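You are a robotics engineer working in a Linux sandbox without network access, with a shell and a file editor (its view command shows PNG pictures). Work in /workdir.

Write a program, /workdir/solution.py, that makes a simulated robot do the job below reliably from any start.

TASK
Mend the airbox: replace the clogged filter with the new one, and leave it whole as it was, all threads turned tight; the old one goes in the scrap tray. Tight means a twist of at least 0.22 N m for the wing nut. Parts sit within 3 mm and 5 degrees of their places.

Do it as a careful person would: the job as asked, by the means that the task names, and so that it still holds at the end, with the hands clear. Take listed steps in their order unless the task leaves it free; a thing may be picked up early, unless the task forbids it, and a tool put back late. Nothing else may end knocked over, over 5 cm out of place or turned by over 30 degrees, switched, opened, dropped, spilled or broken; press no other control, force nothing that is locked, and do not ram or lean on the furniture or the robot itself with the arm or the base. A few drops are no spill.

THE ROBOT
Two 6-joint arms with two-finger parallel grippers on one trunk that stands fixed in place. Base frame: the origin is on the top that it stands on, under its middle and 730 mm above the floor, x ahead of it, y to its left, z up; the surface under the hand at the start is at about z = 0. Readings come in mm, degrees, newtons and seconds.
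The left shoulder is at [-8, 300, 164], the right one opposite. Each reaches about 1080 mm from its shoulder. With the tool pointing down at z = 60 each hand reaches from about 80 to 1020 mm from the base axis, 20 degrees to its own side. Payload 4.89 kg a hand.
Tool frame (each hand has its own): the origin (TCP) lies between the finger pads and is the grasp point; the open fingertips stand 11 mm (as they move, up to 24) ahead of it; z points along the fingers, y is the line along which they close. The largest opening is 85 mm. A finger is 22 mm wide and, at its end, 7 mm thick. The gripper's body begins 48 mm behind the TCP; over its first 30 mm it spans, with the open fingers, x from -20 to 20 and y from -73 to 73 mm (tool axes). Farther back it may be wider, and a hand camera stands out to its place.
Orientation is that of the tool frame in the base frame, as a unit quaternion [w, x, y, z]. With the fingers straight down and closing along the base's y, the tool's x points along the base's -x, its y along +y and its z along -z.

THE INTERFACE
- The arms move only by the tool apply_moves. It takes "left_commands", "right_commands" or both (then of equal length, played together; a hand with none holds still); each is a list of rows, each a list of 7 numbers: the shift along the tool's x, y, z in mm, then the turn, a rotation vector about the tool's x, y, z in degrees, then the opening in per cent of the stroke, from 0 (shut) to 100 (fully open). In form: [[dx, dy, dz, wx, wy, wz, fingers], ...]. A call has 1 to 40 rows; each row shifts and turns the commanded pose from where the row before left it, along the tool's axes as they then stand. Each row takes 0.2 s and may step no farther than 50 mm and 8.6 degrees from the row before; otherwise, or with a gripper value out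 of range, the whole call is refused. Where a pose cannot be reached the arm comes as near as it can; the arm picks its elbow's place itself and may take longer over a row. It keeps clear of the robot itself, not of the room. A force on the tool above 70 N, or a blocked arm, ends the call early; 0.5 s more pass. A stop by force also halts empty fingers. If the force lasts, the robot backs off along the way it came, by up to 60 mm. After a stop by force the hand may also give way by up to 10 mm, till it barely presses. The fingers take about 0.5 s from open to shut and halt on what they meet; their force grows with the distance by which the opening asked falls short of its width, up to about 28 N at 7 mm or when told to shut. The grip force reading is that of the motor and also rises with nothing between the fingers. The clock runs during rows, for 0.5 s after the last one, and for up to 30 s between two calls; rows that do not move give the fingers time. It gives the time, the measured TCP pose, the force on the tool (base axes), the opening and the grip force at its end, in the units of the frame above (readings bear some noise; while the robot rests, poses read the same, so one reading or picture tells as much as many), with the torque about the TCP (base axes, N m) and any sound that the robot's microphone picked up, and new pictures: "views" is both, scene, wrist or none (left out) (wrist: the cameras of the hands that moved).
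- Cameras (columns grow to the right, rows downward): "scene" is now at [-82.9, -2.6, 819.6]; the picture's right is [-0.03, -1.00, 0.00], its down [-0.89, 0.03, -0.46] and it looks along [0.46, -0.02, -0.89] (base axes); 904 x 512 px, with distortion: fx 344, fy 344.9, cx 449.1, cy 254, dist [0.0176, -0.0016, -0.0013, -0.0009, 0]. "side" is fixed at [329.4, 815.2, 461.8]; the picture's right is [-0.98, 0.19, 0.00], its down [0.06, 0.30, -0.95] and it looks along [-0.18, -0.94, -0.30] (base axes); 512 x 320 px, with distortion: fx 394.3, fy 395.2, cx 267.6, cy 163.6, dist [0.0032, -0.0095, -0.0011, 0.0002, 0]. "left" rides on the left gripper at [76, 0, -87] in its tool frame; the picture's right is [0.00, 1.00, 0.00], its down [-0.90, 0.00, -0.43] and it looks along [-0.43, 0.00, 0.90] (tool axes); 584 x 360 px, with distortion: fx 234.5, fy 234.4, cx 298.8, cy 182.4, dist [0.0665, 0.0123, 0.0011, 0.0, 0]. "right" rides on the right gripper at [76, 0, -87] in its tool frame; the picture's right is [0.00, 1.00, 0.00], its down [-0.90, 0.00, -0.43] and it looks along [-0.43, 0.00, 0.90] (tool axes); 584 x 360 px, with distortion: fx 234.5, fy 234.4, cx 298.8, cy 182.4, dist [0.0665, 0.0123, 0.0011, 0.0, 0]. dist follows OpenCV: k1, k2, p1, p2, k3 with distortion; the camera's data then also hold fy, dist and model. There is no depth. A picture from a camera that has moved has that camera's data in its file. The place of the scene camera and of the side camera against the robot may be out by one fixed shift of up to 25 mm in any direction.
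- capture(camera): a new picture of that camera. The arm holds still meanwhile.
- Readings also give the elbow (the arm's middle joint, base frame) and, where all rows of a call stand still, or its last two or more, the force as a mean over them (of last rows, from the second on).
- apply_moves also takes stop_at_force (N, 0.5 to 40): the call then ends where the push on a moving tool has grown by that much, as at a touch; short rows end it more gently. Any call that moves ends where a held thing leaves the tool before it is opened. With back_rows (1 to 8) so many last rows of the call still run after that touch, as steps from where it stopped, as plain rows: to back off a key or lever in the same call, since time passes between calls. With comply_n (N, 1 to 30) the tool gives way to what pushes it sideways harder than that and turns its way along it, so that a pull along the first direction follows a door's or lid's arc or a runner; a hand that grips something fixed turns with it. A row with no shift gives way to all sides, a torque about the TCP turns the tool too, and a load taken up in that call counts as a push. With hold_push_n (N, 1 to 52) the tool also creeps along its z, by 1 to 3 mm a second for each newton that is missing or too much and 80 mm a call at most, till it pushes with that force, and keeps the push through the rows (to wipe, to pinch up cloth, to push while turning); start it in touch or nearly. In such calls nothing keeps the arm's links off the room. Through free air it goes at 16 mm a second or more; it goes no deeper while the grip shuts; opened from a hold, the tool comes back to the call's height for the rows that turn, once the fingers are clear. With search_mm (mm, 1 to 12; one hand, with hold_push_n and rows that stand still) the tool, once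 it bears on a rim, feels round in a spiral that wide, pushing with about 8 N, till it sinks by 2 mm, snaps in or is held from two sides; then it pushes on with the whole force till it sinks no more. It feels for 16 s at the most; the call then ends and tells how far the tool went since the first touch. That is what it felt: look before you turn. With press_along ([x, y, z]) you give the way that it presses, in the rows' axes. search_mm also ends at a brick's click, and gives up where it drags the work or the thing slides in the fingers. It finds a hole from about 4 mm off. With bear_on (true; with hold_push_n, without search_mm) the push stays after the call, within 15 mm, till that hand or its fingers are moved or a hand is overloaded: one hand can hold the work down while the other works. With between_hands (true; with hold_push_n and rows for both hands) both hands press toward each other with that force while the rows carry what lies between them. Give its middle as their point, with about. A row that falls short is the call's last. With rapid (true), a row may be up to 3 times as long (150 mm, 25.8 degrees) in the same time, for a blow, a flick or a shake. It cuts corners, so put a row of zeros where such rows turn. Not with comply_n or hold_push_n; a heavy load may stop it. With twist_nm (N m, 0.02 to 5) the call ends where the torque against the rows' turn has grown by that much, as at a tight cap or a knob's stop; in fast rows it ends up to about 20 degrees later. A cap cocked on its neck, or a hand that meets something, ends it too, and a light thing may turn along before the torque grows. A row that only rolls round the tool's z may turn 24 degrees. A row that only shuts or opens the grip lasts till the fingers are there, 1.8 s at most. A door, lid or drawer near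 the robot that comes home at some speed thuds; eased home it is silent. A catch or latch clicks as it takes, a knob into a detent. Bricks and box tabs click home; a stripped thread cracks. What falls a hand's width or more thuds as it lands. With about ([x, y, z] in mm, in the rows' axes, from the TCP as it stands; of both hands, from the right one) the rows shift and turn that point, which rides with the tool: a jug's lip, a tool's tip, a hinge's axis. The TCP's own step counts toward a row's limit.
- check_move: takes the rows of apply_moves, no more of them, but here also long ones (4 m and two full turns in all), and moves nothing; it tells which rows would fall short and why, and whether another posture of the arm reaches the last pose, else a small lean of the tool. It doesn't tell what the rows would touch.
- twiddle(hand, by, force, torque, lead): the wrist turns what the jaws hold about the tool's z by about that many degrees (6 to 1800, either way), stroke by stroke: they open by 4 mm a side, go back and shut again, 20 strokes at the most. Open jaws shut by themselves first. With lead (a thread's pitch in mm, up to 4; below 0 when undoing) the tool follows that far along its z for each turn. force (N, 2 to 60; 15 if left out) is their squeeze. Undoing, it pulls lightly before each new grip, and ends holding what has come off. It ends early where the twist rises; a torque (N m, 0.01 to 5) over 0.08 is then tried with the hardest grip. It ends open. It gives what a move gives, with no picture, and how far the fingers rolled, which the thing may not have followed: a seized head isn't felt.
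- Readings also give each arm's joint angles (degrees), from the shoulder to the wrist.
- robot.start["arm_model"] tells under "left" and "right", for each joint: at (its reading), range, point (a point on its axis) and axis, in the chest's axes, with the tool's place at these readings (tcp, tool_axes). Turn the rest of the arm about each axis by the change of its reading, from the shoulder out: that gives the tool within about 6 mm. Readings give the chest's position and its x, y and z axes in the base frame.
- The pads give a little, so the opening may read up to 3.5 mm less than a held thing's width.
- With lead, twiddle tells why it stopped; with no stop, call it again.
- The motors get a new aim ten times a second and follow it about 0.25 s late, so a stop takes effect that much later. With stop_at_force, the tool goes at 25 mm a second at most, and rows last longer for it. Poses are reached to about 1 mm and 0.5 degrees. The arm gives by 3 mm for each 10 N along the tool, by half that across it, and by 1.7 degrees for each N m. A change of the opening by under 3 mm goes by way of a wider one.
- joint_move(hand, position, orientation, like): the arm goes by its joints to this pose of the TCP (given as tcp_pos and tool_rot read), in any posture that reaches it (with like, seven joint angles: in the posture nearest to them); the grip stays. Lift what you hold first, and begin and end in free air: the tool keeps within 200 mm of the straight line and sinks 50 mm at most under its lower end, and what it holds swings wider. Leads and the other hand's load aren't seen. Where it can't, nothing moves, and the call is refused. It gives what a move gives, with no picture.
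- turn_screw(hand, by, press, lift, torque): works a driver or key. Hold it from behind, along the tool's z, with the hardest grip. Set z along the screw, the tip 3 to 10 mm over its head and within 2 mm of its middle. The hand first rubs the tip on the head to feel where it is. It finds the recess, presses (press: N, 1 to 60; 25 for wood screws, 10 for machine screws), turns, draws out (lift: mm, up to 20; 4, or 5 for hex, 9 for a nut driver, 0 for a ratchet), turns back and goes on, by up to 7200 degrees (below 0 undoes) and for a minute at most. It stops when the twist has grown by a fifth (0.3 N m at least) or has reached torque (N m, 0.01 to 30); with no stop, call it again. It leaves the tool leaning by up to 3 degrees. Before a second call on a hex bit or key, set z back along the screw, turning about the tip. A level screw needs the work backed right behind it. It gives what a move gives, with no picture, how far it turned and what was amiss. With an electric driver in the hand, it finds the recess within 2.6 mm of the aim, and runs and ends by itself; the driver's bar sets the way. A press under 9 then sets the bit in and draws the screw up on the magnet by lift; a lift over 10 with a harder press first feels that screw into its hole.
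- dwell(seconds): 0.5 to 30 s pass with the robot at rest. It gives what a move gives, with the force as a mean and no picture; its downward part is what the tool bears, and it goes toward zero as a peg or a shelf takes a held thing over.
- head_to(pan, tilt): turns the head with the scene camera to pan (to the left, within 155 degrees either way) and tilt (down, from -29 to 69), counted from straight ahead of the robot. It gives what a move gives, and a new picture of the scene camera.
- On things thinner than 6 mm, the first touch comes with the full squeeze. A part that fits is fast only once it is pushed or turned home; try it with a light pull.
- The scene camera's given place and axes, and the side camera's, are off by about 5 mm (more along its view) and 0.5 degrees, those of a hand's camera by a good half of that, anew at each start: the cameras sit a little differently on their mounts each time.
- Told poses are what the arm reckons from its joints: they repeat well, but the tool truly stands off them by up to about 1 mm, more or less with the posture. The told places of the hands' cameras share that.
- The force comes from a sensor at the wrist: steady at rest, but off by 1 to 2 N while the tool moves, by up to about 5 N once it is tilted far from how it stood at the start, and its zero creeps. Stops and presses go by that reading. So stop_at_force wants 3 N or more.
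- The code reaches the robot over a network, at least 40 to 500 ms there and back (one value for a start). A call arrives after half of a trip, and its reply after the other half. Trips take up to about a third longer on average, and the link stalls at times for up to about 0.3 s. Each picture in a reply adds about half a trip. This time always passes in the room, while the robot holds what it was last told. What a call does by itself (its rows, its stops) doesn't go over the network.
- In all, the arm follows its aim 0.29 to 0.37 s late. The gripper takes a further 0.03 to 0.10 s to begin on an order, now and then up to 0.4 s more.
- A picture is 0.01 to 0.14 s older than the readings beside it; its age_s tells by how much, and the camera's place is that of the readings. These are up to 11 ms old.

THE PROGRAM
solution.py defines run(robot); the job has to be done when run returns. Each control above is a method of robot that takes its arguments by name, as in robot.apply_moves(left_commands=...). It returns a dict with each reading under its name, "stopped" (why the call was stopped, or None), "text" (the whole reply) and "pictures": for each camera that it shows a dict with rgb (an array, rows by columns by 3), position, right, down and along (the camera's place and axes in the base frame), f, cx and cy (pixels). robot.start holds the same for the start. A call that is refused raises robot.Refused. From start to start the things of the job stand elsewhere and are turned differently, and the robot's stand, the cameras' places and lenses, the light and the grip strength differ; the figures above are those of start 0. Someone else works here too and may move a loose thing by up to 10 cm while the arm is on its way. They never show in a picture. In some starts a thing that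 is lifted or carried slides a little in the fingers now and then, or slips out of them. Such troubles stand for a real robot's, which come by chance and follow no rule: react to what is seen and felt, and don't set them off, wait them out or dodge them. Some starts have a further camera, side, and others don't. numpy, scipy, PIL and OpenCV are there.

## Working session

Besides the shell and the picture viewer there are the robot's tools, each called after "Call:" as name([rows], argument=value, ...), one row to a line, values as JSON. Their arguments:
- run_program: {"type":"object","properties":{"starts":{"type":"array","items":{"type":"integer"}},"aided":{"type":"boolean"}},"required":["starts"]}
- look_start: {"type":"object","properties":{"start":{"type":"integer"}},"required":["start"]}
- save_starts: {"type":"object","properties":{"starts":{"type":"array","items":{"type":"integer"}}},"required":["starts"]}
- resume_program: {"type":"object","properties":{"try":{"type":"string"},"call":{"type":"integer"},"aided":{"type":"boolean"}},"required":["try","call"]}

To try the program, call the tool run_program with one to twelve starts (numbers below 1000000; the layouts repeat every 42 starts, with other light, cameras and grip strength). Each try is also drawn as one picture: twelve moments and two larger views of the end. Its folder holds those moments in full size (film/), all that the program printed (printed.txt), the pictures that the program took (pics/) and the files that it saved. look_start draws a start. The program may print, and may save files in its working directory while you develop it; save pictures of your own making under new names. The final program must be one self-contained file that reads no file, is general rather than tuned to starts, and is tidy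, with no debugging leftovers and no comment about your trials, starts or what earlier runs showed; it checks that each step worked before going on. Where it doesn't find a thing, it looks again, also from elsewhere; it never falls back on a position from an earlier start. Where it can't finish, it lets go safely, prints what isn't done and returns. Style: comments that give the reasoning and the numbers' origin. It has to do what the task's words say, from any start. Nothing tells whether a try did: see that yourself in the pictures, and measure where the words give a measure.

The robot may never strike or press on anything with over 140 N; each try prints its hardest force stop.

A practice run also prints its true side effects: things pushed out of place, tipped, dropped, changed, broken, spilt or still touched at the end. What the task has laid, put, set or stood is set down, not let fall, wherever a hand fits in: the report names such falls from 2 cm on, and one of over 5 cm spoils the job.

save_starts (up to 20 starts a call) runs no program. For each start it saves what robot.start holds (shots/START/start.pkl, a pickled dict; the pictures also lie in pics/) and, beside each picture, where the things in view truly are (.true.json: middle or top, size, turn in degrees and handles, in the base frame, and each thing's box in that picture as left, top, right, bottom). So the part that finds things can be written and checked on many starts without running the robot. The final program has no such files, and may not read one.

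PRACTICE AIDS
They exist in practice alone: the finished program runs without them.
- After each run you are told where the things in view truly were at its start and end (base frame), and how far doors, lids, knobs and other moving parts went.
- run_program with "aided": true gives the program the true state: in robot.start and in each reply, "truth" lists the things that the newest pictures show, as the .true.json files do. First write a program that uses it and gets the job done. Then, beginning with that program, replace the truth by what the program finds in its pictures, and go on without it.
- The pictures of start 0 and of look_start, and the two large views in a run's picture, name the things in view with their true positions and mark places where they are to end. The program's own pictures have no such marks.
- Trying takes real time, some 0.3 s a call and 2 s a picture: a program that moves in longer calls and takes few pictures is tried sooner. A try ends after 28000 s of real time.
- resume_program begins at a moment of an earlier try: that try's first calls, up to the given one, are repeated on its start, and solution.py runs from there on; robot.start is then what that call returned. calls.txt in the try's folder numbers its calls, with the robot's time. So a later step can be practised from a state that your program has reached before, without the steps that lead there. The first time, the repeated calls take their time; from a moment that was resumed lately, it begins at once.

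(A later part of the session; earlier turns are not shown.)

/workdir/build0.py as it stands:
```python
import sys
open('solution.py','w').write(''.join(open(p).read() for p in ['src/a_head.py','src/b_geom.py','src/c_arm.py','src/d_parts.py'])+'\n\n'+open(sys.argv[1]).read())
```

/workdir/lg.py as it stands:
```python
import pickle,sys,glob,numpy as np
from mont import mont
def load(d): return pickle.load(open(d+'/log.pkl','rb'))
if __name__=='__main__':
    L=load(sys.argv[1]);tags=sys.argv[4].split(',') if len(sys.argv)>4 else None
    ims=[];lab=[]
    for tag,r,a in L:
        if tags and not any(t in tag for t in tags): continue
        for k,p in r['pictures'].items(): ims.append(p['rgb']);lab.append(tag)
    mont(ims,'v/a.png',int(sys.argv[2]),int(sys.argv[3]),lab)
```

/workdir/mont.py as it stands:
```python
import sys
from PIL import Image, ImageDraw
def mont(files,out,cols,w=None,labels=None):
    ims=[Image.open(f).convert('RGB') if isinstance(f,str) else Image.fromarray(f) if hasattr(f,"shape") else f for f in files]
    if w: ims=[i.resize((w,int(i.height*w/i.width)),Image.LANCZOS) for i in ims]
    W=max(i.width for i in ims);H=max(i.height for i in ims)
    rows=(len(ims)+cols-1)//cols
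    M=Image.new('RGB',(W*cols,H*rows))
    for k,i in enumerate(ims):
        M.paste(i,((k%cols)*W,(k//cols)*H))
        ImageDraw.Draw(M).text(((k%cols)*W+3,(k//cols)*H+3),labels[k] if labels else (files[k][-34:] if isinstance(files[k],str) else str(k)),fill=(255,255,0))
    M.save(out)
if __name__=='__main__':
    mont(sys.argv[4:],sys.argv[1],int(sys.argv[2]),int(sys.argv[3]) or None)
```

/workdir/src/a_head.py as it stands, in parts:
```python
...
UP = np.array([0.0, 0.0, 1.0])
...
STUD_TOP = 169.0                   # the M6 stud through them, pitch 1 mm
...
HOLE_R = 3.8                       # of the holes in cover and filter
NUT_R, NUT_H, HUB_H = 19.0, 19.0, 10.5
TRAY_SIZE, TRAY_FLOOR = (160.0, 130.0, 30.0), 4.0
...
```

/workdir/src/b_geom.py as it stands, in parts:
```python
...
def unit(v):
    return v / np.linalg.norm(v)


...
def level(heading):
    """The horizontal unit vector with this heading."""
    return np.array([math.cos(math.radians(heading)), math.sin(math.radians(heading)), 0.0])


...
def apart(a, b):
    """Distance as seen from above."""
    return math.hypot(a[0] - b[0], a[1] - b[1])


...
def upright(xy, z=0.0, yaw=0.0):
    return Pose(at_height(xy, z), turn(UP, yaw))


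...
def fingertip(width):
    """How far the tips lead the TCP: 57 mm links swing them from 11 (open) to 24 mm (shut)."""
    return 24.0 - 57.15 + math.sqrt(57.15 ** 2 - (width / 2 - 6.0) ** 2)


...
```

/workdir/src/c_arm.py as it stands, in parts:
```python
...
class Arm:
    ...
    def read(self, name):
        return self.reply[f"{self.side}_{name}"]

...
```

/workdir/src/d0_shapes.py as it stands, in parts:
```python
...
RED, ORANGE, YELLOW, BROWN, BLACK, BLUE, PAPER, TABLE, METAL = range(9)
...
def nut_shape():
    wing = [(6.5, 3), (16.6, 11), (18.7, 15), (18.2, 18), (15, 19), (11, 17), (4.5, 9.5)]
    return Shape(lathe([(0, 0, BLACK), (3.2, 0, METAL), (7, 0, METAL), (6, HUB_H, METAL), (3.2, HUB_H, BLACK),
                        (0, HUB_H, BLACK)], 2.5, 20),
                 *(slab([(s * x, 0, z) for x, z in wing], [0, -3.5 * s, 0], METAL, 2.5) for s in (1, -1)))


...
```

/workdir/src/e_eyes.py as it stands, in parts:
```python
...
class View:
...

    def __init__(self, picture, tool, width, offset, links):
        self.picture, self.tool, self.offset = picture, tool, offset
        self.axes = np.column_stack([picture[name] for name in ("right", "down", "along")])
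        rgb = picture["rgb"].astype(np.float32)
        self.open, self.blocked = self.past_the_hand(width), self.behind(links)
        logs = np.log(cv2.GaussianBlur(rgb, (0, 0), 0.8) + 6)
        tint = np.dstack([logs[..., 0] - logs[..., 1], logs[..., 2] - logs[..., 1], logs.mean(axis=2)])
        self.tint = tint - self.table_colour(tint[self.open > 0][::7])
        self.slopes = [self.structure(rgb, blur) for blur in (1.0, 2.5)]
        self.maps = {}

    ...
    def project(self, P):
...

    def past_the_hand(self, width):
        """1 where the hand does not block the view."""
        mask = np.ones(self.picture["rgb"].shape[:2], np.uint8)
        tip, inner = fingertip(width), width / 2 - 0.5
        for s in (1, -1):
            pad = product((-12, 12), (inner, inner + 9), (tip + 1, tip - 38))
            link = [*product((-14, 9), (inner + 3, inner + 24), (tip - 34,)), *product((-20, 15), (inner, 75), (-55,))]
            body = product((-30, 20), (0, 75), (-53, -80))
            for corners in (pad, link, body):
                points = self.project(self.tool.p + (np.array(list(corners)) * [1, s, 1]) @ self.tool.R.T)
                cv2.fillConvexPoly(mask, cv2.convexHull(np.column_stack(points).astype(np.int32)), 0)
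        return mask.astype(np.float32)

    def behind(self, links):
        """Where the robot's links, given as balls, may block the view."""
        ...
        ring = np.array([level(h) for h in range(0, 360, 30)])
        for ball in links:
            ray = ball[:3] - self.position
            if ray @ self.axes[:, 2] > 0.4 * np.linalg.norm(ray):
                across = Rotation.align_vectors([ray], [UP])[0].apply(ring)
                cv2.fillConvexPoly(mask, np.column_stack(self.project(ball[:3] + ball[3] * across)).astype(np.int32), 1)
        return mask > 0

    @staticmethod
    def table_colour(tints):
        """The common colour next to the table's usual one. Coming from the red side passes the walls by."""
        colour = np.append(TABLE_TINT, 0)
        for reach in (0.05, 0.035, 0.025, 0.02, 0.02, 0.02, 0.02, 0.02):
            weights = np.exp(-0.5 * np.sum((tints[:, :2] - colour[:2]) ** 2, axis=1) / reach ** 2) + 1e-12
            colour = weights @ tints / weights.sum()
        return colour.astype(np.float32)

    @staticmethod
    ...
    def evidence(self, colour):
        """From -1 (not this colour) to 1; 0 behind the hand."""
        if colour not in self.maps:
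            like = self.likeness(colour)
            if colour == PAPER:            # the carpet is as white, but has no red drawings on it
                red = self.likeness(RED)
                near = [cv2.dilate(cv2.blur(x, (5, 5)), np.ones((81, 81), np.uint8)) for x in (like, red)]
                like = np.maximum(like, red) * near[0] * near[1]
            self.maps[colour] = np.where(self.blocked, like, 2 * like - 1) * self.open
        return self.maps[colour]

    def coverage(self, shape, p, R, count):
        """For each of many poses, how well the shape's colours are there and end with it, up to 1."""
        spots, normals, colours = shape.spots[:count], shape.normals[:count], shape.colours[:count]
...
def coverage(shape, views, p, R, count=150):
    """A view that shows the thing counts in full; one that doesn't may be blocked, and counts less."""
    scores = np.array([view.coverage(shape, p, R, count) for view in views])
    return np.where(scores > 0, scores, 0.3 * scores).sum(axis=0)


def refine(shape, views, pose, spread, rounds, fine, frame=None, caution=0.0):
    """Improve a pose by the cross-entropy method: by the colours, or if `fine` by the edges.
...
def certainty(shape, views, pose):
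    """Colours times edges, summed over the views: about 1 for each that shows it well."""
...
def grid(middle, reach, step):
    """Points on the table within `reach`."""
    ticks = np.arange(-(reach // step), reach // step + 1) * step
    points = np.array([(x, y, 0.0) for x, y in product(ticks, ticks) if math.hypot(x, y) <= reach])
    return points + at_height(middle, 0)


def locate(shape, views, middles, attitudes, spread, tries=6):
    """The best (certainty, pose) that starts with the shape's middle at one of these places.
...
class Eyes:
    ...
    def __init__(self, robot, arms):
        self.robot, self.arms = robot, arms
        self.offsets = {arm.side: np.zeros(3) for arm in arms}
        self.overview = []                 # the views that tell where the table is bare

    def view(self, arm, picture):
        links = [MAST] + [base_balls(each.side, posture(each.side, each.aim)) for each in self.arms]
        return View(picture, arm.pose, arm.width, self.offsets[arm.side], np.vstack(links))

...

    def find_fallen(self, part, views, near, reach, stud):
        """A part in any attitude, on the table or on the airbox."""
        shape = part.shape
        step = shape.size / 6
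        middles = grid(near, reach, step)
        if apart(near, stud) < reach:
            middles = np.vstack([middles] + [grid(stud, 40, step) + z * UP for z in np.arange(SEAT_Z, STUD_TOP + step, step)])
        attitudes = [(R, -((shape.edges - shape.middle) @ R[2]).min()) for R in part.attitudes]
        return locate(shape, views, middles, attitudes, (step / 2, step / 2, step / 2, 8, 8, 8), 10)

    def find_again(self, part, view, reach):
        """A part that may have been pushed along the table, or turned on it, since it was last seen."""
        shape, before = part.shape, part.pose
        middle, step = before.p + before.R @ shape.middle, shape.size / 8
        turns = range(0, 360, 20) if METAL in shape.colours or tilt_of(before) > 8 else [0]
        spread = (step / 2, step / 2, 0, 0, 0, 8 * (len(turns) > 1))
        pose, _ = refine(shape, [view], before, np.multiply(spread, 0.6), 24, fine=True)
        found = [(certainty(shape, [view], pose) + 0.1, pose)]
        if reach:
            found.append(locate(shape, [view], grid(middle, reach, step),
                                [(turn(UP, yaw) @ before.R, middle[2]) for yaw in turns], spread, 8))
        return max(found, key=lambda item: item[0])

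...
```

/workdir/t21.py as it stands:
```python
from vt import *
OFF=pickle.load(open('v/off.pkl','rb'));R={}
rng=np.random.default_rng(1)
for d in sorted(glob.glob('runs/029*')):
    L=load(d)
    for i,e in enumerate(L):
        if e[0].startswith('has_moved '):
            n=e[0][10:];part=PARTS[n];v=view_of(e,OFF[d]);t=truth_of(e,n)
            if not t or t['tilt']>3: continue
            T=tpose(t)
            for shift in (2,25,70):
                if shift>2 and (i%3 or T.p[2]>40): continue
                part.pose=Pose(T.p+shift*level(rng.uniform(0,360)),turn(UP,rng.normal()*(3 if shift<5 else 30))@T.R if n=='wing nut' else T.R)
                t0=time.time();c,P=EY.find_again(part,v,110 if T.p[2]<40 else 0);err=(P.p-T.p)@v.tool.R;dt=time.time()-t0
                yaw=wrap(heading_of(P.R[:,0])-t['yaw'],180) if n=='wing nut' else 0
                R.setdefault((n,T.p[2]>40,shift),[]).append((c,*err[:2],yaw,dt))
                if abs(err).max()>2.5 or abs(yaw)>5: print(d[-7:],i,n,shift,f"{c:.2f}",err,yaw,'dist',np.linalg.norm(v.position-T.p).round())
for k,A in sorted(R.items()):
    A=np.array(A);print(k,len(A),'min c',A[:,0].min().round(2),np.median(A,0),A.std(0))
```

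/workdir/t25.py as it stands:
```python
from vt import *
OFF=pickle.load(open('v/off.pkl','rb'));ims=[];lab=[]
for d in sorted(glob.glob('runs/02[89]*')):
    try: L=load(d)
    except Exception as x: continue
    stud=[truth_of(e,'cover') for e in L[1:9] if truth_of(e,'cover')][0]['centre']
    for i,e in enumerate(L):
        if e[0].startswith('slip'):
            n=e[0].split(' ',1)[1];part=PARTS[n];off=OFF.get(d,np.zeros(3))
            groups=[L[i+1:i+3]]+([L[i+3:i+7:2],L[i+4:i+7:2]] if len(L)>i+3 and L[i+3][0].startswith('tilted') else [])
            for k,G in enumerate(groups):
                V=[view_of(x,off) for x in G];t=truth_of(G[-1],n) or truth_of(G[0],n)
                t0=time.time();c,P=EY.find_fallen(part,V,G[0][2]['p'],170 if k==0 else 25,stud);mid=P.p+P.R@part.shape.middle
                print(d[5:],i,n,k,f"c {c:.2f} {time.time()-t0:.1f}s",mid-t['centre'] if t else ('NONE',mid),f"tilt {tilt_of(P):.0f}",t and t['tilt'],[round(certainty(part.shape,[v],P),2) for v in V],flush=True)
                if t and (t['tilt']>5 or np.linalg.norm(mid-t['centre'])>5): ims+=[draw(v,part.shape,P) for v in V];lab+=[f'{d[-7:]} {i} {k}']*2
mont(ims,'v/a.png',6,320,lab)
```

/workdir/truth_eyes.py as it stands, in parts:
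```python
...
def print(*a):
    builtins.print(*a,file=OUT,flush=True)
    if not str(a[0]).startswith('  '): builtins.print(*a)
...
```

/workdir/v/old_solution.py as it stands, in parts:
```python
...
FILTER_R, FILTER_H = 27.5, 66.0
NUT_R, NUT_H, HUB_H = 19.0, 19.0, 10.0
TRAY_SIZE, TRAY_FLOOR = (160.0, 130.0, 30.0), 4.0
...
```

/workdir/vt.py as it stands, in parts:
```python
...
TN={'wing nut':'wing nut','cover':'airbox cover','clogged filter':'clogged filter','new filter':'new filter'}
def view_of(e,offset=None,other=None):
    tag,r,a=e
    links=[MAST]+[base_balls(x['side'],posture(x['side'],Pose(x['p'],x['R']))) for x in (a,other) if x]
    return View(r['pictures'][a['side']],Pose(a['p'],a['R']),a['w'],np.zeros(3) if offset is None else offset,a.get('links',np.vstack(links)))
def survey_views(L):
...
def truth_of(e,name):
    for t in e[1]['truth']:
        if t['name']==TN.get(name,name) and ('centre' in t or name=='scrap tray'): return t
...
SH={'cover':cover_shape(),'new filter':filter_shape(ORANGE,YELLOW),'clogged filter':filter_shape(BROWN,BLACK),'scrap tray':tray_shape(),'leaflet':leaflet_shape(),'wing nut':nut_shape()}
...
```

View /workdir/v/a.png

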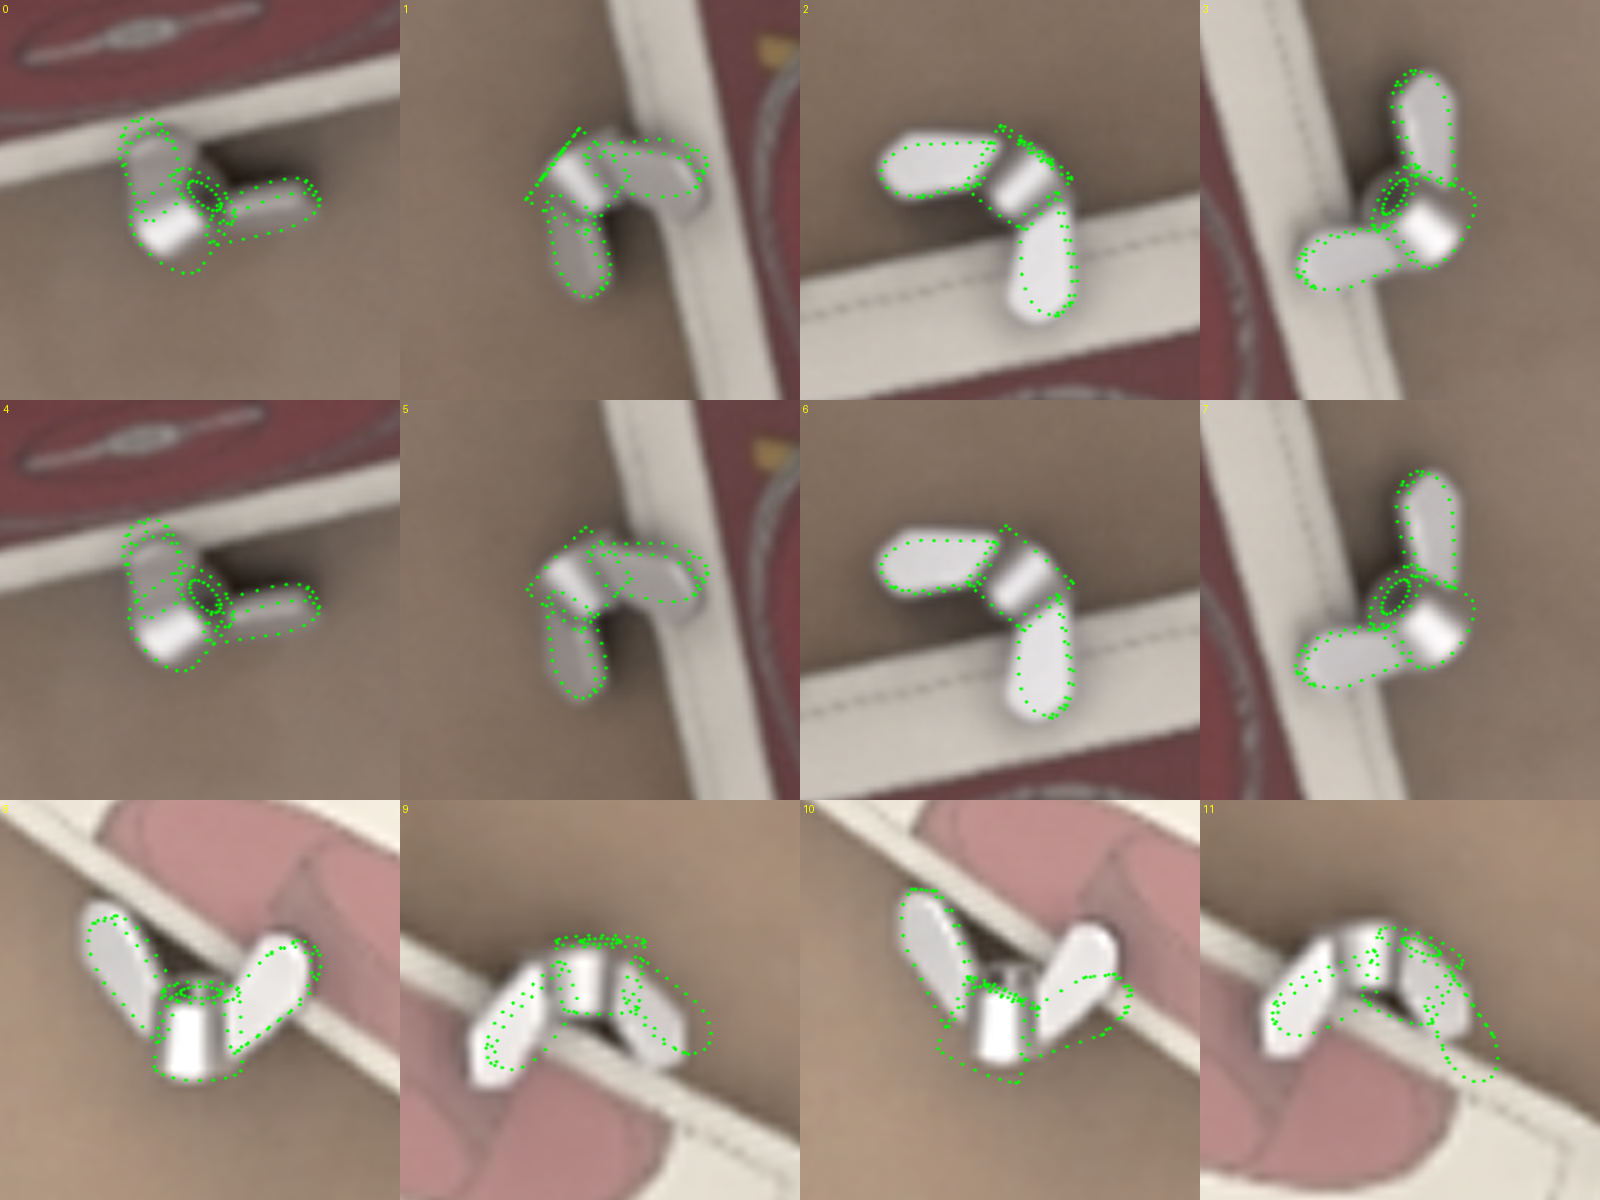

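```bash
cd /workdir && export OMP_NUM_THREADS=1
python3 - <<'E'
p='src/d0_shapes.py';s=open(p).read()
s=s.replace("wing = [(6.5, 3), (16.6, 11), (18.7, 15), (18.2, 18), (15, 19), (11, 17), (4.5, 9.5)]","wing = [(6.5, 2.5), (17.6, 11.2), (19, 14.5), (17.8, 17.8), (14.5, 19), (11.2, 17.6), (4.5, 9.5)]")
open(p,'w').write(s)
p='src/a_head.py';s=open(p).read()
s=s.replace("19.0, 19.0, 10.5","19.0, 19.0, 10.0");open(p,'w').write(s)
p='src/e_eyes.py';s=open(p).read()
s=s.replace("def __init__(self, picture, tool, width, offset, links):","def __init__(self, picture, tool, width, offset, links, page):")
s=s.replace("self.open, self.blocked = self.past_the_hand(width), self.behind(links)",
"self.open = np.float32(~self.hidden_by(self.fingers(width)))\n        self.blocked, self.page = self.hidden_by(self.discs(links)), self.hidden_by(page)")
old=s[s.index("    def past_the_hand"):s.index("    @staticmethod\n    def table_colour")]
new='''    def hidden_by(self, solids):
        """Where in the picture there is one of these convex solids, each given by points."""
        mask = np.zeros(self.picture["rgb"].shape[:2], np.uint8)
        for points in solids:
            cv2.fillConvexPoly(mask, cv2.convexHull(np.column_stack(self.project(points)).astype(np.int32)), 1)
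        return mask > 0

    def fingers(self, width):
        """The pads, their links and the gripper's body."""
        tip, inner = fingertip(width), width / 2 - 0.5
        pad = [*product((-12, 12), (inner, inner + 9), (tip + 1, tip - 38))]
        link = [*product((-14, 9), (inner + 3, inner + 24), (tip - 34,)), *product((-20, 15), (inner, 75), (-55,))]
        body = [*product((-30, 20), (0, 75), (-53, -80))]
        return [self.tool.p + np.multiply(corners, [1, s, 1]) @ self.tool.R.T
                for corners in (pad, link, body) for s in (1, -1)]

    def discs(self, chain):
        """The outlines of those balls that are before the camera."""
        ring = np.array([level(h) for h in range(0, 360, 30)])
        return [ball[:3] + ball[3] * Rotation.align_vectors([ray], [UP])[0].apply(ring)
                for ball, ray in zip(chain, chain[:, :3] - self.position) if unit(ray) @ self.axes[:, 2] > 0.4]

'''
s=s.replace(old,new)
s=s.replace('''            self.maps[colour] = np.where(self.blocked, like, 2 * like - 1) * self.open
''','''            self.maps[colour] = np.where(self.blocked, like, 2 * like - 1) * self.open
            if colour == METAL:            # leaflet, robot and carpet are as pale; only the carpet is that wide
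                wide = cv2.dilate(cv2.erode(like, np.ones((35, 35), np.uint8)), np.ones((49, 49), np.uint8))
                self.maps[colour][self.page | self.blocked | (wide > 0.5)] = 0
''')
s=s.replace("        self.overview = []                 # the views that tell where the table is bare\n","        self.overview = []                 # the views that tell where the table is bare\n        self.page = []                     # the leaflet's points, once it is found\n")
s=s.replace("self.offsets[arm.side], np.vstack(links))","self.offsets[arm.side], np.vstack(links), self.page)")
old=s[s.index("    def find_fallen"):s.index("    def find_again")]
new='''    def find_fallen(self, part, views, places, stud):
        """(certainty, pose) of a part that rests on the table at one of these places, or on the airbox."""
        shape, step = part.shape, part.shape.size / 6
        attitudes = [(R, -((shape.edges - shape.middle) @ R[2]).min()) for R in part.attitudes]
        found = [locate(shape, views, places, attitudes, (step / 2, step / 2, 0, 0, 0, 8), 10)]
        if min(apart(place, stud) for place in places) < 2 * step:
            perches = [grid(stud, 16, 4) + z * UP for z in np.arange(part.seat_z, STUD_TOP + 5, 4.0)]
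            found.append(locate(shape, views, np.vstack(perches), attitudes[:len(attitudes) // 3 * (METAL in shape.colours) or 1],
                                (2, 2, 2, 3, 3, 8)))
        # It may be propped up on something.
        _, pose = max(found, key=lambda item: item[0])
        for size in (2.0, 1.0):
            pose, _ = refine(shape, views, pose, np.repeat([size, 120 * size / shape.size], 3), 24, fine=True, caution=0.004)
        return certainty(shape, views, pose), pose

'''
s=s.replace(old,new)
open(p,'w').write(s)
p='vt.py';s=open(p).read()
s=s.replace("def view_of(e,offset=None,other=None):","def page_of(L):\n    for e in L:\n        t=truth_of(e,'leaflet')\n        if t: P=upright(t['centre'],0,t['yaw']);s=SH['leaflet'];return [P.p+(s.middle+1.03*(s.edges-s.middle))@P.R.T]\n    return []\ndef view_of(e,offset=None,other=None,page=[]):").replace("a.get('links',np.vstack(links)))","a.get('links',np.vstack(links)),a.get('page',page))")
open(p,'w').write(s)
p='t25.py';s=open(p).read()
s=s.replace("view_of(x,off)","view_of(x,off,None,page_of(L))").replace("G[0][2]['p'],170 if k==0 else 25,stud","grid(G[0][2]['p'],170 if k==0 else 25,part.shape.size/6),stud")
open(p,'w').write(s)
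p='t21.py';s=open(p).read()
s=s.replace("view_of(e,OFF[d])","view_of(e,OFF[d],None,page_of(L))");open(p,'w').write(s)
E
(python3 t21.py | grep nut) > v/o1.txt 2>&1 & python3 t25.py; wait; cat v/o1.txt
```

```text
028_start1 22 new filter 0 c 1.44 0.9s [ 1.23 -0.23  1.76] tilt 2 0 [np.float64(0.76), np.float64(0.68)]
028_start23 13 cover 0 c 1.19 0.8s [ 0.67 -0.18 -4.01] tilt 1 0 [np.float64(0.55), np.float64(0.63)]
028_start23 42 wing nut 0 c 0.37 1.7s [-0.16 -2.05 -3.09] tilt 7 0 [np.float64(0.04), np.float64(0.33)]
028_start38 36 wing nut 0 c 0.66 1.4s [ -0.42  -0.32 -11.46] tilt 86 69 [np.float64(0.58), np.float64(0.08)]
029_start13 35 wing nut 0 c 0.77 1.8s [-1.16  0.91 -0.07] tilt 4 0 [np.float64(0.34), np.float64(0.42)]
029_start13 41 wing nut 0 c 0.98 1.7s [-2.32  1.18 -3.38] tilt 80 68 [np.float64(0.51), np.float64(0.47)]
029_start13 41 wing nut 1 c 0.39 0.8s [-3.31  3.58 -2.74] tilt 110 68 [np.float64(0.27), np.float64(0.12)]
029_start13 41 wing nut 2 c 1.07 0.7s [-2.79  2.15 -1.93] tilt 96 68 [np.float64(0.32), np.float64(0.75)]
029_start16 30 cover 0 c 2.24 0.8s [-0.55  0.63  0.08] tilt 1 0 [np.float64(1.06), np.float64(1.18)]
029_start20 17 clogged filter 0 c 1.43 0.9s [-0.06 -0.09  0.  ] tilt 2 2 [np.float64(0.62), np.float64(0.81)]
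029_start8 10 wing nut 0 c 0.41 1.3s [-0.76 -3.11  1.32] tilt 109 0 [np.float64(0.22), np.float64(0.19)]
029_start8 40 cover 0 c 1.94 0.9s [-1.2   0.1  -2.03] tilt 1 0 [np.float64(1.37), np.float64(0.57)]
029_start8 45 cover 0 c 1.73 0.9s [-0.31  0.6  -1.25] tilt 0 0 [np.float64(0.49), np.float64(1.24)]
029_start8 51 cover 0 c 0.00 0.9s [1599.3  -720.47  728.98] tilt 95 180 [np.float64(0.0), np.float64(-0.0)]
029_start9 10 wing nut 0 c 0.86 1.6s [0.66 0.11 0.24] tilt 3 0 [np.float64(0.5), np.float64(0.36)]
029_start9 24 clogged filter 0 c 1.28 1.0s [ 0.75 -0.46 -0.42] tilt 91 90 [np.float64(0.44), np.float64(0.83)]
029_start9 24 clogged filter 1 c 1.92 0.5s [ 0.65 -0.01 -1.22] tilt 90 90 [np.float64(1.04), np.float64(0.89)]
029_start9 24 clogged filter 2 c 1.93 0.4s [ 0.81 -0.23  0.09] tilt 89 90 [np.float64(0.98), np.float64(0.95)]
('wing nut', np.False_, 2) 27 min c 0.71 [0.94 1.16 0.32 0.08 0.46] [0.1  0.64 0.59 1.06 0.02]
('wing nut', np.False_, 25) 10 min c 0.73 [ 0.83  1.26  0.12 -0.55  0.44] [0.08 0.66 0.6  0.93 0.02]
('wing nut', np.False_, 70) 10 min c 0.73 [ 0.84  1.26  0.03 -0.26  0.43] [0.07 0.64 0.61 0.87 0.01]
```

View /workdir/v/a.png

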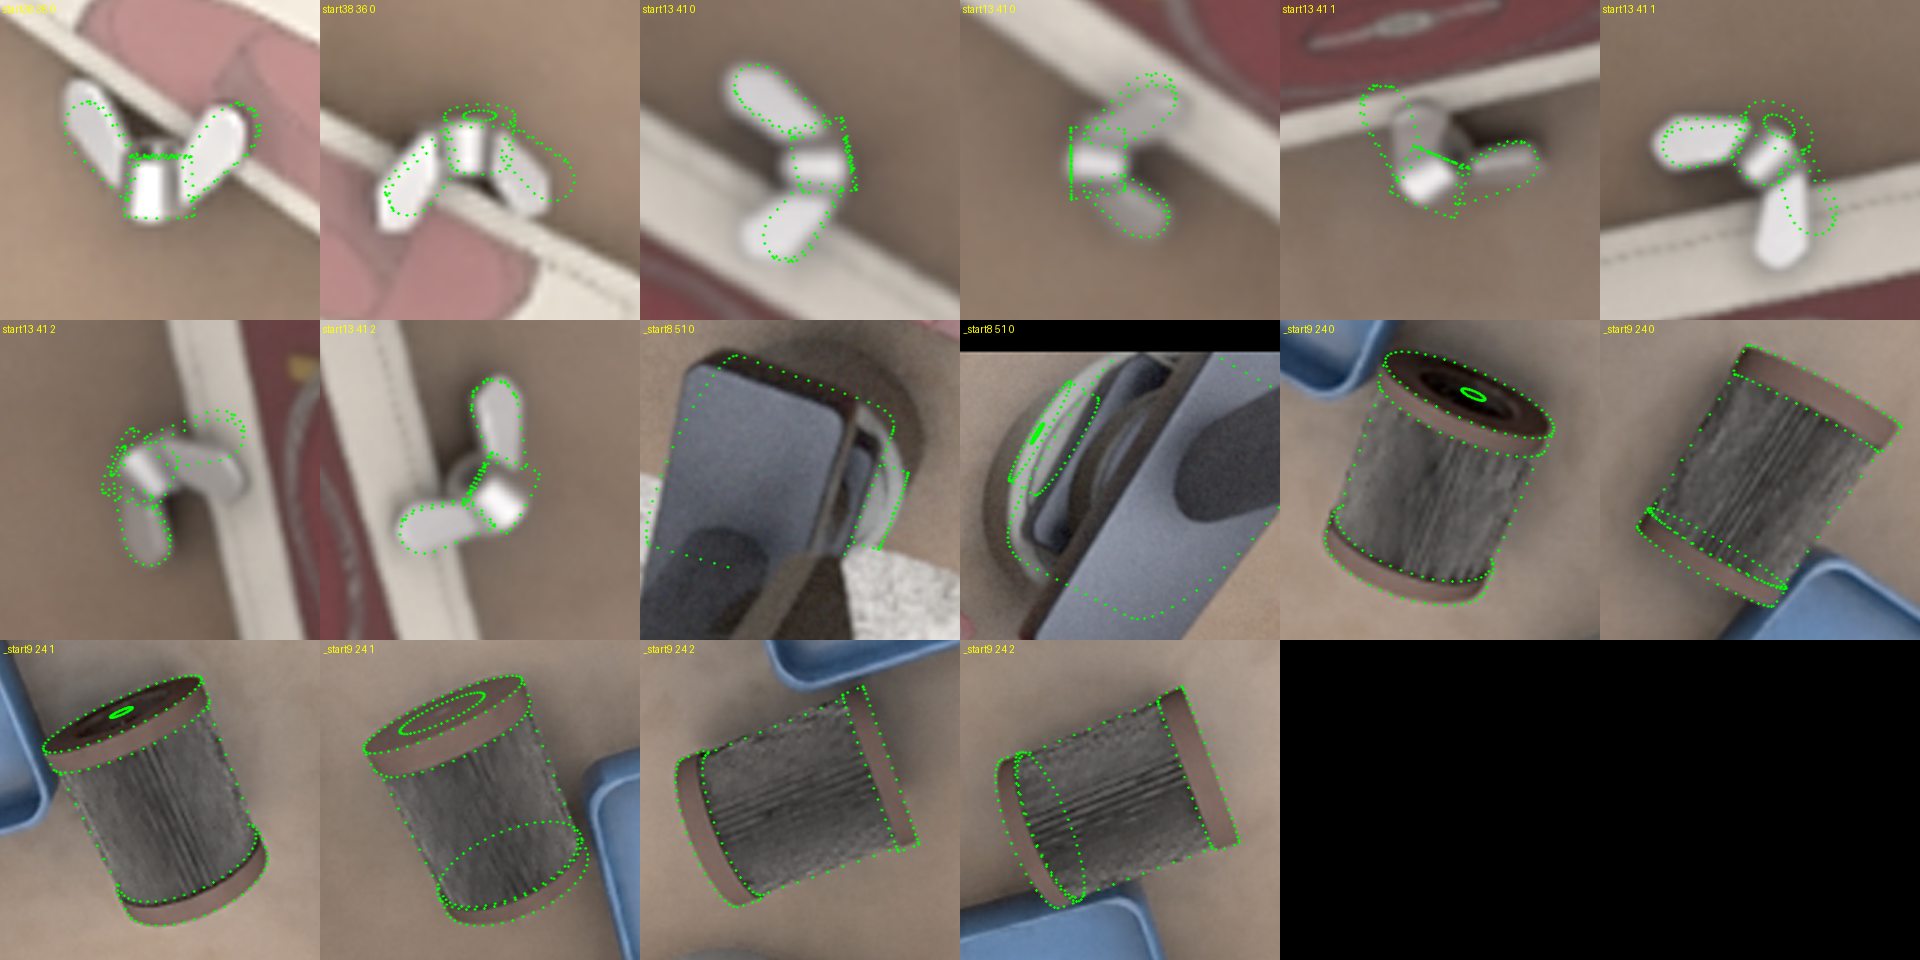

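```bash
cd /workdir && cat s1.py; cat runs/029_start8/out.txt | head -70; cat runs/029_start8/printed.txt | tail -20; ls runs/029_start8; wc -l src/*.py
```

```text
import pickle
LOG=[]
def run(robot):
    arms=[Arm(robot,s) for s in MIRROR];T={}
    def snap(arm,tag):
        r=robot.capture(camera=arm.side);LOG.append((tag,r,dict(side=arm.side,p=arm.pose.p,R=arm.pose.R,w=arm.width,t=arm.reply['t'])))
        for t in r['truth']:
            if 'centre' in t or t['name']=='scrap tray': T[t['name']]=t
    for t in robot.start['truth']:
        if 'centre' in t or t['name']=='scrap tray': T[t['name']]=t
    for arm in arms:
        LOG.append(('first',dict(pictures={arm.side:robot.start['pictures'][arm.side]},truth=robot.start['truth']),dict(side=arm.side,p=arm.pose.p,R=arm.pose.R,w=arm.width,t=0)))
    try:
        for arm in sorted(arms,key=lambda arm:abs(arm.aim.p[1])):
            others=[balls(MAST)]+[o.as_obstacle() for o in arms if o is not arm]
            lookout=np.array([340.0,-230.0*MIRROR[arm.side],480.0])
            for roll in np.array([-100.,80.])*MIRROR[arm.side]:
                arm.travel(rolled_to(arm.side,lookout,-UP,roll),others);snap(arm,'survey')
    finally:
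        pickle.dump(LOG,open('log.pkl','wb'));pickle.dump(T,open('T.pkl','wb'))
FOUND new filter [138.0, -238.0, 33.0] 0
  hand wing nut 189.2 [130.3 -99.4 208.2] [ 0.6  0.4 -0.8] 0 12.4
wing nut: it slipped out of the fingers
AT [350.1  66.   73. ] 148
FOUND wing nut [306.0, 64.0, 10.0] 0
  hand wing nut 242.1 [305.6  63.4  66.6] [-0.4 -0.4 -0.4] 5 12.8
  hand wing nut 245.8 [398.4  55.2  62.3] [-0.7 -1.  -0.7] 5 12.8
  hand cover 281.2 [ 130.1 -100.5  287.5] [ 1.1 -0.1  1. ] 0 37.2
  hand cover 286.9 [277.8  76.8 131.6] [1.7 0.1 0.1] 0 37.2
  hand clogged filter 320.8 [ 129.8 -100.5  257. ] [ 2.  -0.2  1.2] 0 53.6
SLID clogged filter 320.8 [ 2.  -0.2  1.2] tilt 0 w 53.6
  hand clogged filter 328.6 [139.9 206.2 115.8] [ 0.5 -0.1  2.8] 1 53.2
SLID clogged filter 328.6 [ 0.5 -0.1  2.8] tilt 1 w 53.2
  hand new filter 364.4 [ 138.6 -238.8  105.8] [ 1.  -0.2  1. ] 0 53.2
new filter: it cannot be brought over the stud as it is held
  hand new filter 381.8 [162.5  86.  100.8] [1.9 0.3 1. ] 0 53.2
  hand new filter 411.1 [161.7  84.5 105.3] [ 0.3 -0.2  0.5] 0 55.6
  hand new filter 415.0 [ 130.6 -102.5  257. ] [-0.2 -0.4  1.2] 0 55.6
  hand new filter 424.9 [ 130.8 -103.3  182.5] [ 0.7 -0.4  0.7] 0 55.6
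  hand new filter 441.1 [ 130.9 -102.9  144.9] [ 0.3 -0.5  1.1] 0 55.6
MOVED cover [278.  76.   0.] [313. 163.   0.]
  hand cover 468.7 [311.8 162.3 136.3] [-1.2  0.3  0.8] 0 37.2
cover: it slipped out of the fingers
AT [209.3  15.5 148.8] 165
FOUND cover [245.0, 56.0, 43.0] 0
cover: it slipped out of the fingers
AT [244.6  56.3 132.1] 119
FOUND cover [238.0, 53.0, 43.0] 0
  hand cover 538.5 [237.9  53.1 136.7] [0.9 0.5 0.2] 0 37.2
cover: it slipped out of the fingers
AT [132.  -95.9 287.1] 90
TILTED {'name': 'airbox cover', 'centre': [-1602.0, 717.0, -687.0], 'size': [86.0, 86.0, 86.0], 'yaw': -5.0, 'tilt': 180, 'foot_top_z': [-730.0, -644.0]}
FOUND new filter [138.0, -238.0, 33.0] 0
wing nut: it slipped out of the fingers
AT [350.1  66.   73. ] 148
FOUND wing nut [306.0, 64.0, 10.0] 0
SLID clogged filter 320.8 [ 2.  -0.2  1.2] tilt 0 w 53.6
SLID clogged filter 328.6 [ 0.5 -0.1  2.8] tilt 1 w 53.2
new filter: it cannot be brought over the stud as it is held
MOVED cover [278.  76.   0.] [313. 163.   0.]
cover: it slipped out of the fingers
AT [209.3  15.5 148.8] 165
FOUND cover [245.0, 56.0, 43.0] 0
cover: it slipped out of the fingers
AT [244.6  56.3 132.1] 119
FOUND cover [238.0, 53.0, 43.0] 0
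cover: it slipped out of the fingers
AT [132.  -95.9 287.1] 90
TILTED {'name': 'airbox cover', 'centre': [-1602.0, 717.0, -687.0], 'size': [86.0, 86.0, 86.0], 'yaw': -5.0, 'tilt': 180, 'foot_top_z': [-730.0, -644.0]}
calls.txt
film
film.png
log.pkl
out.txt
pics
printed.txt
solution.py
   40 src/a_head.py
  204 src/b_geom.py
  214 src/c_arm.py
  100 src/d0_shapes.py
   51 src/d_parts.py
  321 src/e_eyes.py
  443 src/f_job.py
 1373 total
```

```bash
cd /workdir && export OMP_NUM_THREADS=1 && cat > t27.py <<'E'
from vt import *
for d in sorted(glob.glob('runs/02[3-9]*')):
    try: L=load(d)
    except Exception as x: continue
    out=[]
    for n in ('scrap tray','leaflet'):
        P=[]
        for e in L:
            for t in e[1].get('truth',[]):
                if t['name']==n: P.append((t.get('top') or t['centre'])[:2])
        if P: out.append((n,np.ptp(P,axis=0).max()))
    print(d[5:],out,end=' | ')
print([t for t in L[0][1]['truth']])
E
python3 t27.py; grep -h MOVED runs/02*/out.txt
```

```text
023_start17 [('scrap tray', np.float64(0.0)), ('leaflet', np.float64(0.0))] | 023_start3 [('scrap tray', np.float64(0.0)), ('leaflet', np.float64(0.0))] | 023_start4 [('scrap tray', np.float64(0.0)), ('leaflet', np.float64(0.0))] | 024_start0 [('scrap tray', np.float64(0.0)), ('leaflet', np.float64(0.0))] | 024_start1 [('scrap tray', np.float64(0.0)), ('leaflet', np.float64(0.0))] | 024_start16 [('scrap tray', np.float64(0.0)), ('leaflet', np.float64(0.0))] | 024_start23 [('scrap tray', np.float64(0.0)), ('leaflet', np.float64(0.0))] | 024_start26 [('scrap tray', np.float64(0.0)), ('leaflet', np.float64(0.0))] | 024_start3 [('scrap tray', np.float64(0.0)), ('leaflet', np.float64(0.0))] | 024_start37 [('scrap tray', np.float64(0.0)), ('leaflet', np.float64(0.0))] | 024_start38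 [('scrap tray', np.float64(0.0)), ('leaflet', np.float64(0.0))] | 024_start5 [('scrap tray', np.float64(0.0)), ('leaflet', np.float64(0.0))] | 024_start6 [('scrap tray', np.float64(0.0)), ('leaflet', np.float64(0.0))] | 024_start7 [('scrap tray', np.float64(0.0)), ('leaflet', np.float64(0.0))] | 024_start8 [('scrap tray', np.float64(0.0)), ('leaflet', np.float64(0.0))] | 025_start1 [('scrap tray', np.float64(0.0)), ('leaflet', np.float64(0.0))] | 025_start23 [('scrap tray', np.float64(0.0)), ('leaflet', np.float64(0.0))] | 025_start6 [('scrap tray', np.float64(0.0)), ('leaflet', np.float64(0.0))] | 026_start1 [('scrap tray', np.float64(0.0)), ('leaflet', np.float64(0.0))] | 026_start23 [('scrap tray', np.float64(0.0)), ('leaflet', np.float64(32.0))] | 026_start3 [('scrap tray', np.float64(0.0)), ('leaflet', np.float64(0.0))] | 026_start38 [('scrap tray', np.float64(0.0)), ('leaflet', np.float64(0.0))] | 028_start1 [('scrap tray', np.float64(0.0)), ('leaflet', np.float64(0.0))] | 028_start23 [('scrap tray', np.float64(0.0)), ('leaflet', np.float64(0.0))] | 028_start3 [('scrap tray', np.float64(0.0)), ('leaflet', np.float64(0.0))] | 028_start38 [('scrap tray', np.float64(0.0)), ('leaflet', np.float64(0.0))] | 029_start10 [('scrap tray', np.float64(0.0)), ('leaflet', np.float64(37.0))] | 029_start11 [('scrap tray', np.float64(0.0)), ('leaflet', np.float64(0.0))] | 029_start13 [('scrap tray', np.float64(0.0)), ('leaflet', np.float64(0.0))] | 029_start14 [('scrap tray', np.float64(0.0)), ('leaflet', np.float64(0.0))] | 029_start15 [('scrap tray', np.float64(0.0)), ('leaflet', np.float64(0.0))] | 029_start16 [('scrap tray', np.float64(0.0)), ('leaflet', np.float64(0.0))] | 029_start18 [('scrap tray', np.float64(0.0)), ('leaflet', np.float64(78.0))] | 029_start19 [('scrap tray',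 np.float64(0.0)), ('leaflet', np.float64(0.0))] | 029_start20 [('scrap tray', np.float64(0.0)), ('leaflet', np.float64(0.0))] | 029_start6 [('scrap tray', np.float64(0.0)), ('leaflet', np.float64(0.0))] | 029_start8 [('scrap tray', np.float64(0.0)), ('leaflet', np.float64(0.0))] | 029_start9 [('scrap tray', np.float64(0.0)), ('leaflet', np.float64(0.0))] | [{'name': 'new filter', 'centre': [8.0, -152.0, 33.0], 'size': [53.0, 56.0, 66.0], 'yaw': -5.0, 'tilt': 0, 'foot_top_z': [0.0, 66.0]}, {'name': 'airbox cover', 'centre': [130.0, -100.0, 121.0], 'size': [86.0, 86.0, 86.0], 'yaw': -90.0, 'tilt': 0, 'foot_top_z': [78.0, 164.0]}, {'name': 'wing nut', 'centre': [130.0, -100.0, 174.0], 'size': [38.0, 14.0, 19.0], 'yaw': -90.0, 'tilt': 0, 'foot_top_z': [164.0, 183.0]}, {'name': 'scrap tray', 'top': [140.0, 230.0, 4.0], 'size': [150.0, 120.0], 'yaw': -90.0}, {'name': 'leaflet', 'centre': [424.0, -100.0, 133.0], 'size': [420.0, 193.0, 265.0], 'yaw': -91.0, 'tilt': 0, 'foot_top_z': [0.0, 265.0]}]
MOVED at hover cover (array([456., 171.,  43.]), 51.0, 0, [0.0, 86.0])
MOVED at hover cover (array([447., 185.,  43.]), 51.0, 0, [0.0, 86.0])
MOVED low False nut (array([42., 73., 10.]), 37.0, 0, [0.0, 19.0])
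MOVED at hover cover (array([294., -60.,  43.]), -82.0, 0, [0.0, 86.0])
MOVED new filter [  48. -278.    0.] [ 112. -256.    0.]
MOVED wing nut [292. -46.   0.] [292. -46.   0.]
MOVED wing nut [106. -79.   0.] [106. -78.   0.]
MOVED wing nut [96. 87.  0.] [96. 87.  0.]
MOVED cover [278.  76.   0.] [289.  26.   0.]
MOVED cover [289.  26.   0.] [291.  15.   0.]
MOVED cover [226.  64.   0.] [231.  70.   0.]
MOVED cover [278.  76.   0.] [313. 163.   0.]
```

```bash
cd /workdir && export OMP_NUM_THREADS=1 && python3 - <<'E'
from vt import *
for d in ('runs/026_start23','runs/029_start10','runs/029_start18'):
    L=load(d);last=None
    for i,e in enumerate(L):
        t=truth_of(e,'leaflet')
        if t and t['centre']!=last: print(d,i,e[0],t['centre'],t['yaw'],t['tilt'],e[2] and (e[2]['side'],e[2]['p'],e[2].get('t')));last=t['centre']
E
cat runs/026_start23/printed.txt | head -20; head -30 runs/026_start23/calls.txt; ls runs/026_start23
```

```text
runs/026_start23 5 survey [-175.0, 80.0, 133.0] 90.0 0 ('right', array([169.1, 100.3, 299.9]), 42.9)
runs/026_start23 14 hand cover [-196.0, 78.0, 133.0] 94.0 0 ('right', array([-83.7, 191.9, 132. ]), 251.5)
runs/026_start23 15 has_moved clogged filter [-207.0, 74.0, 133.0] 97.0 0 ('right', array([170.5, 100.7, 199.5]), 263.8)
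runs/029_start10 0 start [388.0, 7.0, 133.0] -87.0 0 None
runs/029_start10 14 hand cover [416.0, 6.0, 133.0] -80.0 0 ('left', array([ 330.2, -215.9,  131.8]), 245.5)
runs/029_start10 15 has_moved clogged filter [425.0, 9.0, 133.0] -78.0 0 ('left', array([ 130.6, -100.8,  198.8]), 258.0)
runs/029_start18 0 start [340.0, 12.0, 133.0] -92.0 0 None
runs/029_start18 11 has_moved cover [346.0, 13.0, 133.0] -94.0 0 ('left', array([ 130.7, -100.1,  229.5]), 211.8)
runs/029_start18 14 hand cover [409.0, 4.0, 133.0] -78.0 0 ('left', array([ 330. , -214. ,  130.8]), 238.1)
runs/029_start18 15 has_moved clogged filter [418.0, 8.0, 133.0] -76.0 0 ('left', array([130.4, -99.5, 198.2]), 250.8)
runs/029_start18 28 hand cover [418.0, 9.0, 133.0] -75.0 0 ('left', array([ 331.2, -213.2,  136.2]), 373.4)
FOUND new filter [51.0, 213.0, 33.0] 0
SLID cover 251.5 [-6.5  0.8 -1.6] tilt 10 w 38.0
new filter: the right arm has no free way to [170. 100. 258.]
AT 329.4 [ 51.4 212.8  66.6] {'name': 'new filter', 'centre': [51.0, 213.0, 33.0], 'size': [53.0, 56.0, 66.0], 'yaw': -18.0, 'tilt': 0, 'foot_top_z': [0.0, 66.0]}
new filter: it is nowhere to be seen
AT 334.7 [ 51.  212.9 121.4] {'name': 'new filter', 'centre': [51.0, 213.0, 33.0], 'size': [53.0, 56.0, 66.0], 'yaw': -18.0, 'tilt': 0, 'foot_top_z': [0.0, 66.0]}
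new filter: it is nowhere to be seen
AT 356.4 [ 51.6 213.1 176.6] {'name': 'new filter', 'centre': [51.0, 213.0, 33.0], 'size': [53.0, 56.0, 66.0], 'yaw': -18.0, 'tilt': 0, 'foot_top_z': [0.0, 66.0]}
new filter: it is nowhere to be seen
AT 375.2 [ 51.2 213.5 227.5] {'name': 'new filter', 'centre': [51.0, 213.0, 33.0], 'size': [53.0, 56.0, 66.0], 'yaw': -18.0, 'tilt': 0, 'foot_top_z': [0.0, 66.0]}
FOUND new filter [51.0, 213.0, 33.0] 0
Stopped: row 1 steps farther than a row can; nothing moved. Not done: fit the new filter; fit the cover; screw the wing nut on tight
1 0.1 s check_move
2 2.8 s apply_moves
3 3.1 s check_move
4 10.0 s apply_moves
5 10.2 s check_move
6 13.7 s apply_moves
7 13.9 s check_move
8 20.8 s apply_moves
9 21.0 s capture
10 21.4 s capture
11 21.7 s capture
12 22.0 s capture
13 22.3 s check_move
14 29.2 s apply_moves
15 32.5 s apply_moves
16 32.7 s check_move
17 41.6 s apply_moves
18 42.9 s apply_moves
19 43.0 s capture
20 43.4 s check_move
21 51.0 s apply_moves
22 51.1 s capture
23 51.5 s check_move
24 53.1 s apply_moves
25 53.4 s capture
26 53.7 s check_move
27 61.2 s apply_moves
28 61.4 s capture
29 61.8 s check_move
30 65.3 s apply_moves
calls.txt
film
film.png
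log.pkl
out.txt
pics
printed.txt
solution.py
```

```bash
cd /workdir && export OMP_NUM_THREADS=1 && python3 - <<'E'
from vt import *
for d in sorted(glob.glob('runs/029*'))[:5]:
    L=load(d);M=[];T=[]
    for i,e in enumerate(L):
        if e[2] and e[2]['side']==L[-1][2]['side']:
            p=e[1]['pictures'][e[2]['side']];M.append((p['position']-e[2]['p'])@e[2]['R']);T.append(e[0])
    M=np.array(M);m=np.median(M,0);print(d,m,np.percentile(abs(M-m),[50,90,100],axis=0).tolist().__repr__()[:0],np.percentile(abs(M-m).max(1),[50,90,100]),T[abs(M-m).max(1).argmax()])
E
```

```text
runs/029_start10 [ 76.49   0.28 -86.32]  [0.3  0.66 0.82] survey
runs/029_start11 [ 76.2    0.33 -86.32]  [0.28 0.71 0.93] survey
runs/029_start13 [ 76.54  -0.22 -86.3 ]  [0.36 0.55 0.86] survey
runs/029_start14 [ 76.14  -0.26 -86.32]  [0.29 0.54 0.77] hand wing nut
runs/029_start15 [ 76.3    0.55 -86.21]  [0.32 0.8  1.27] hand wing nut
```

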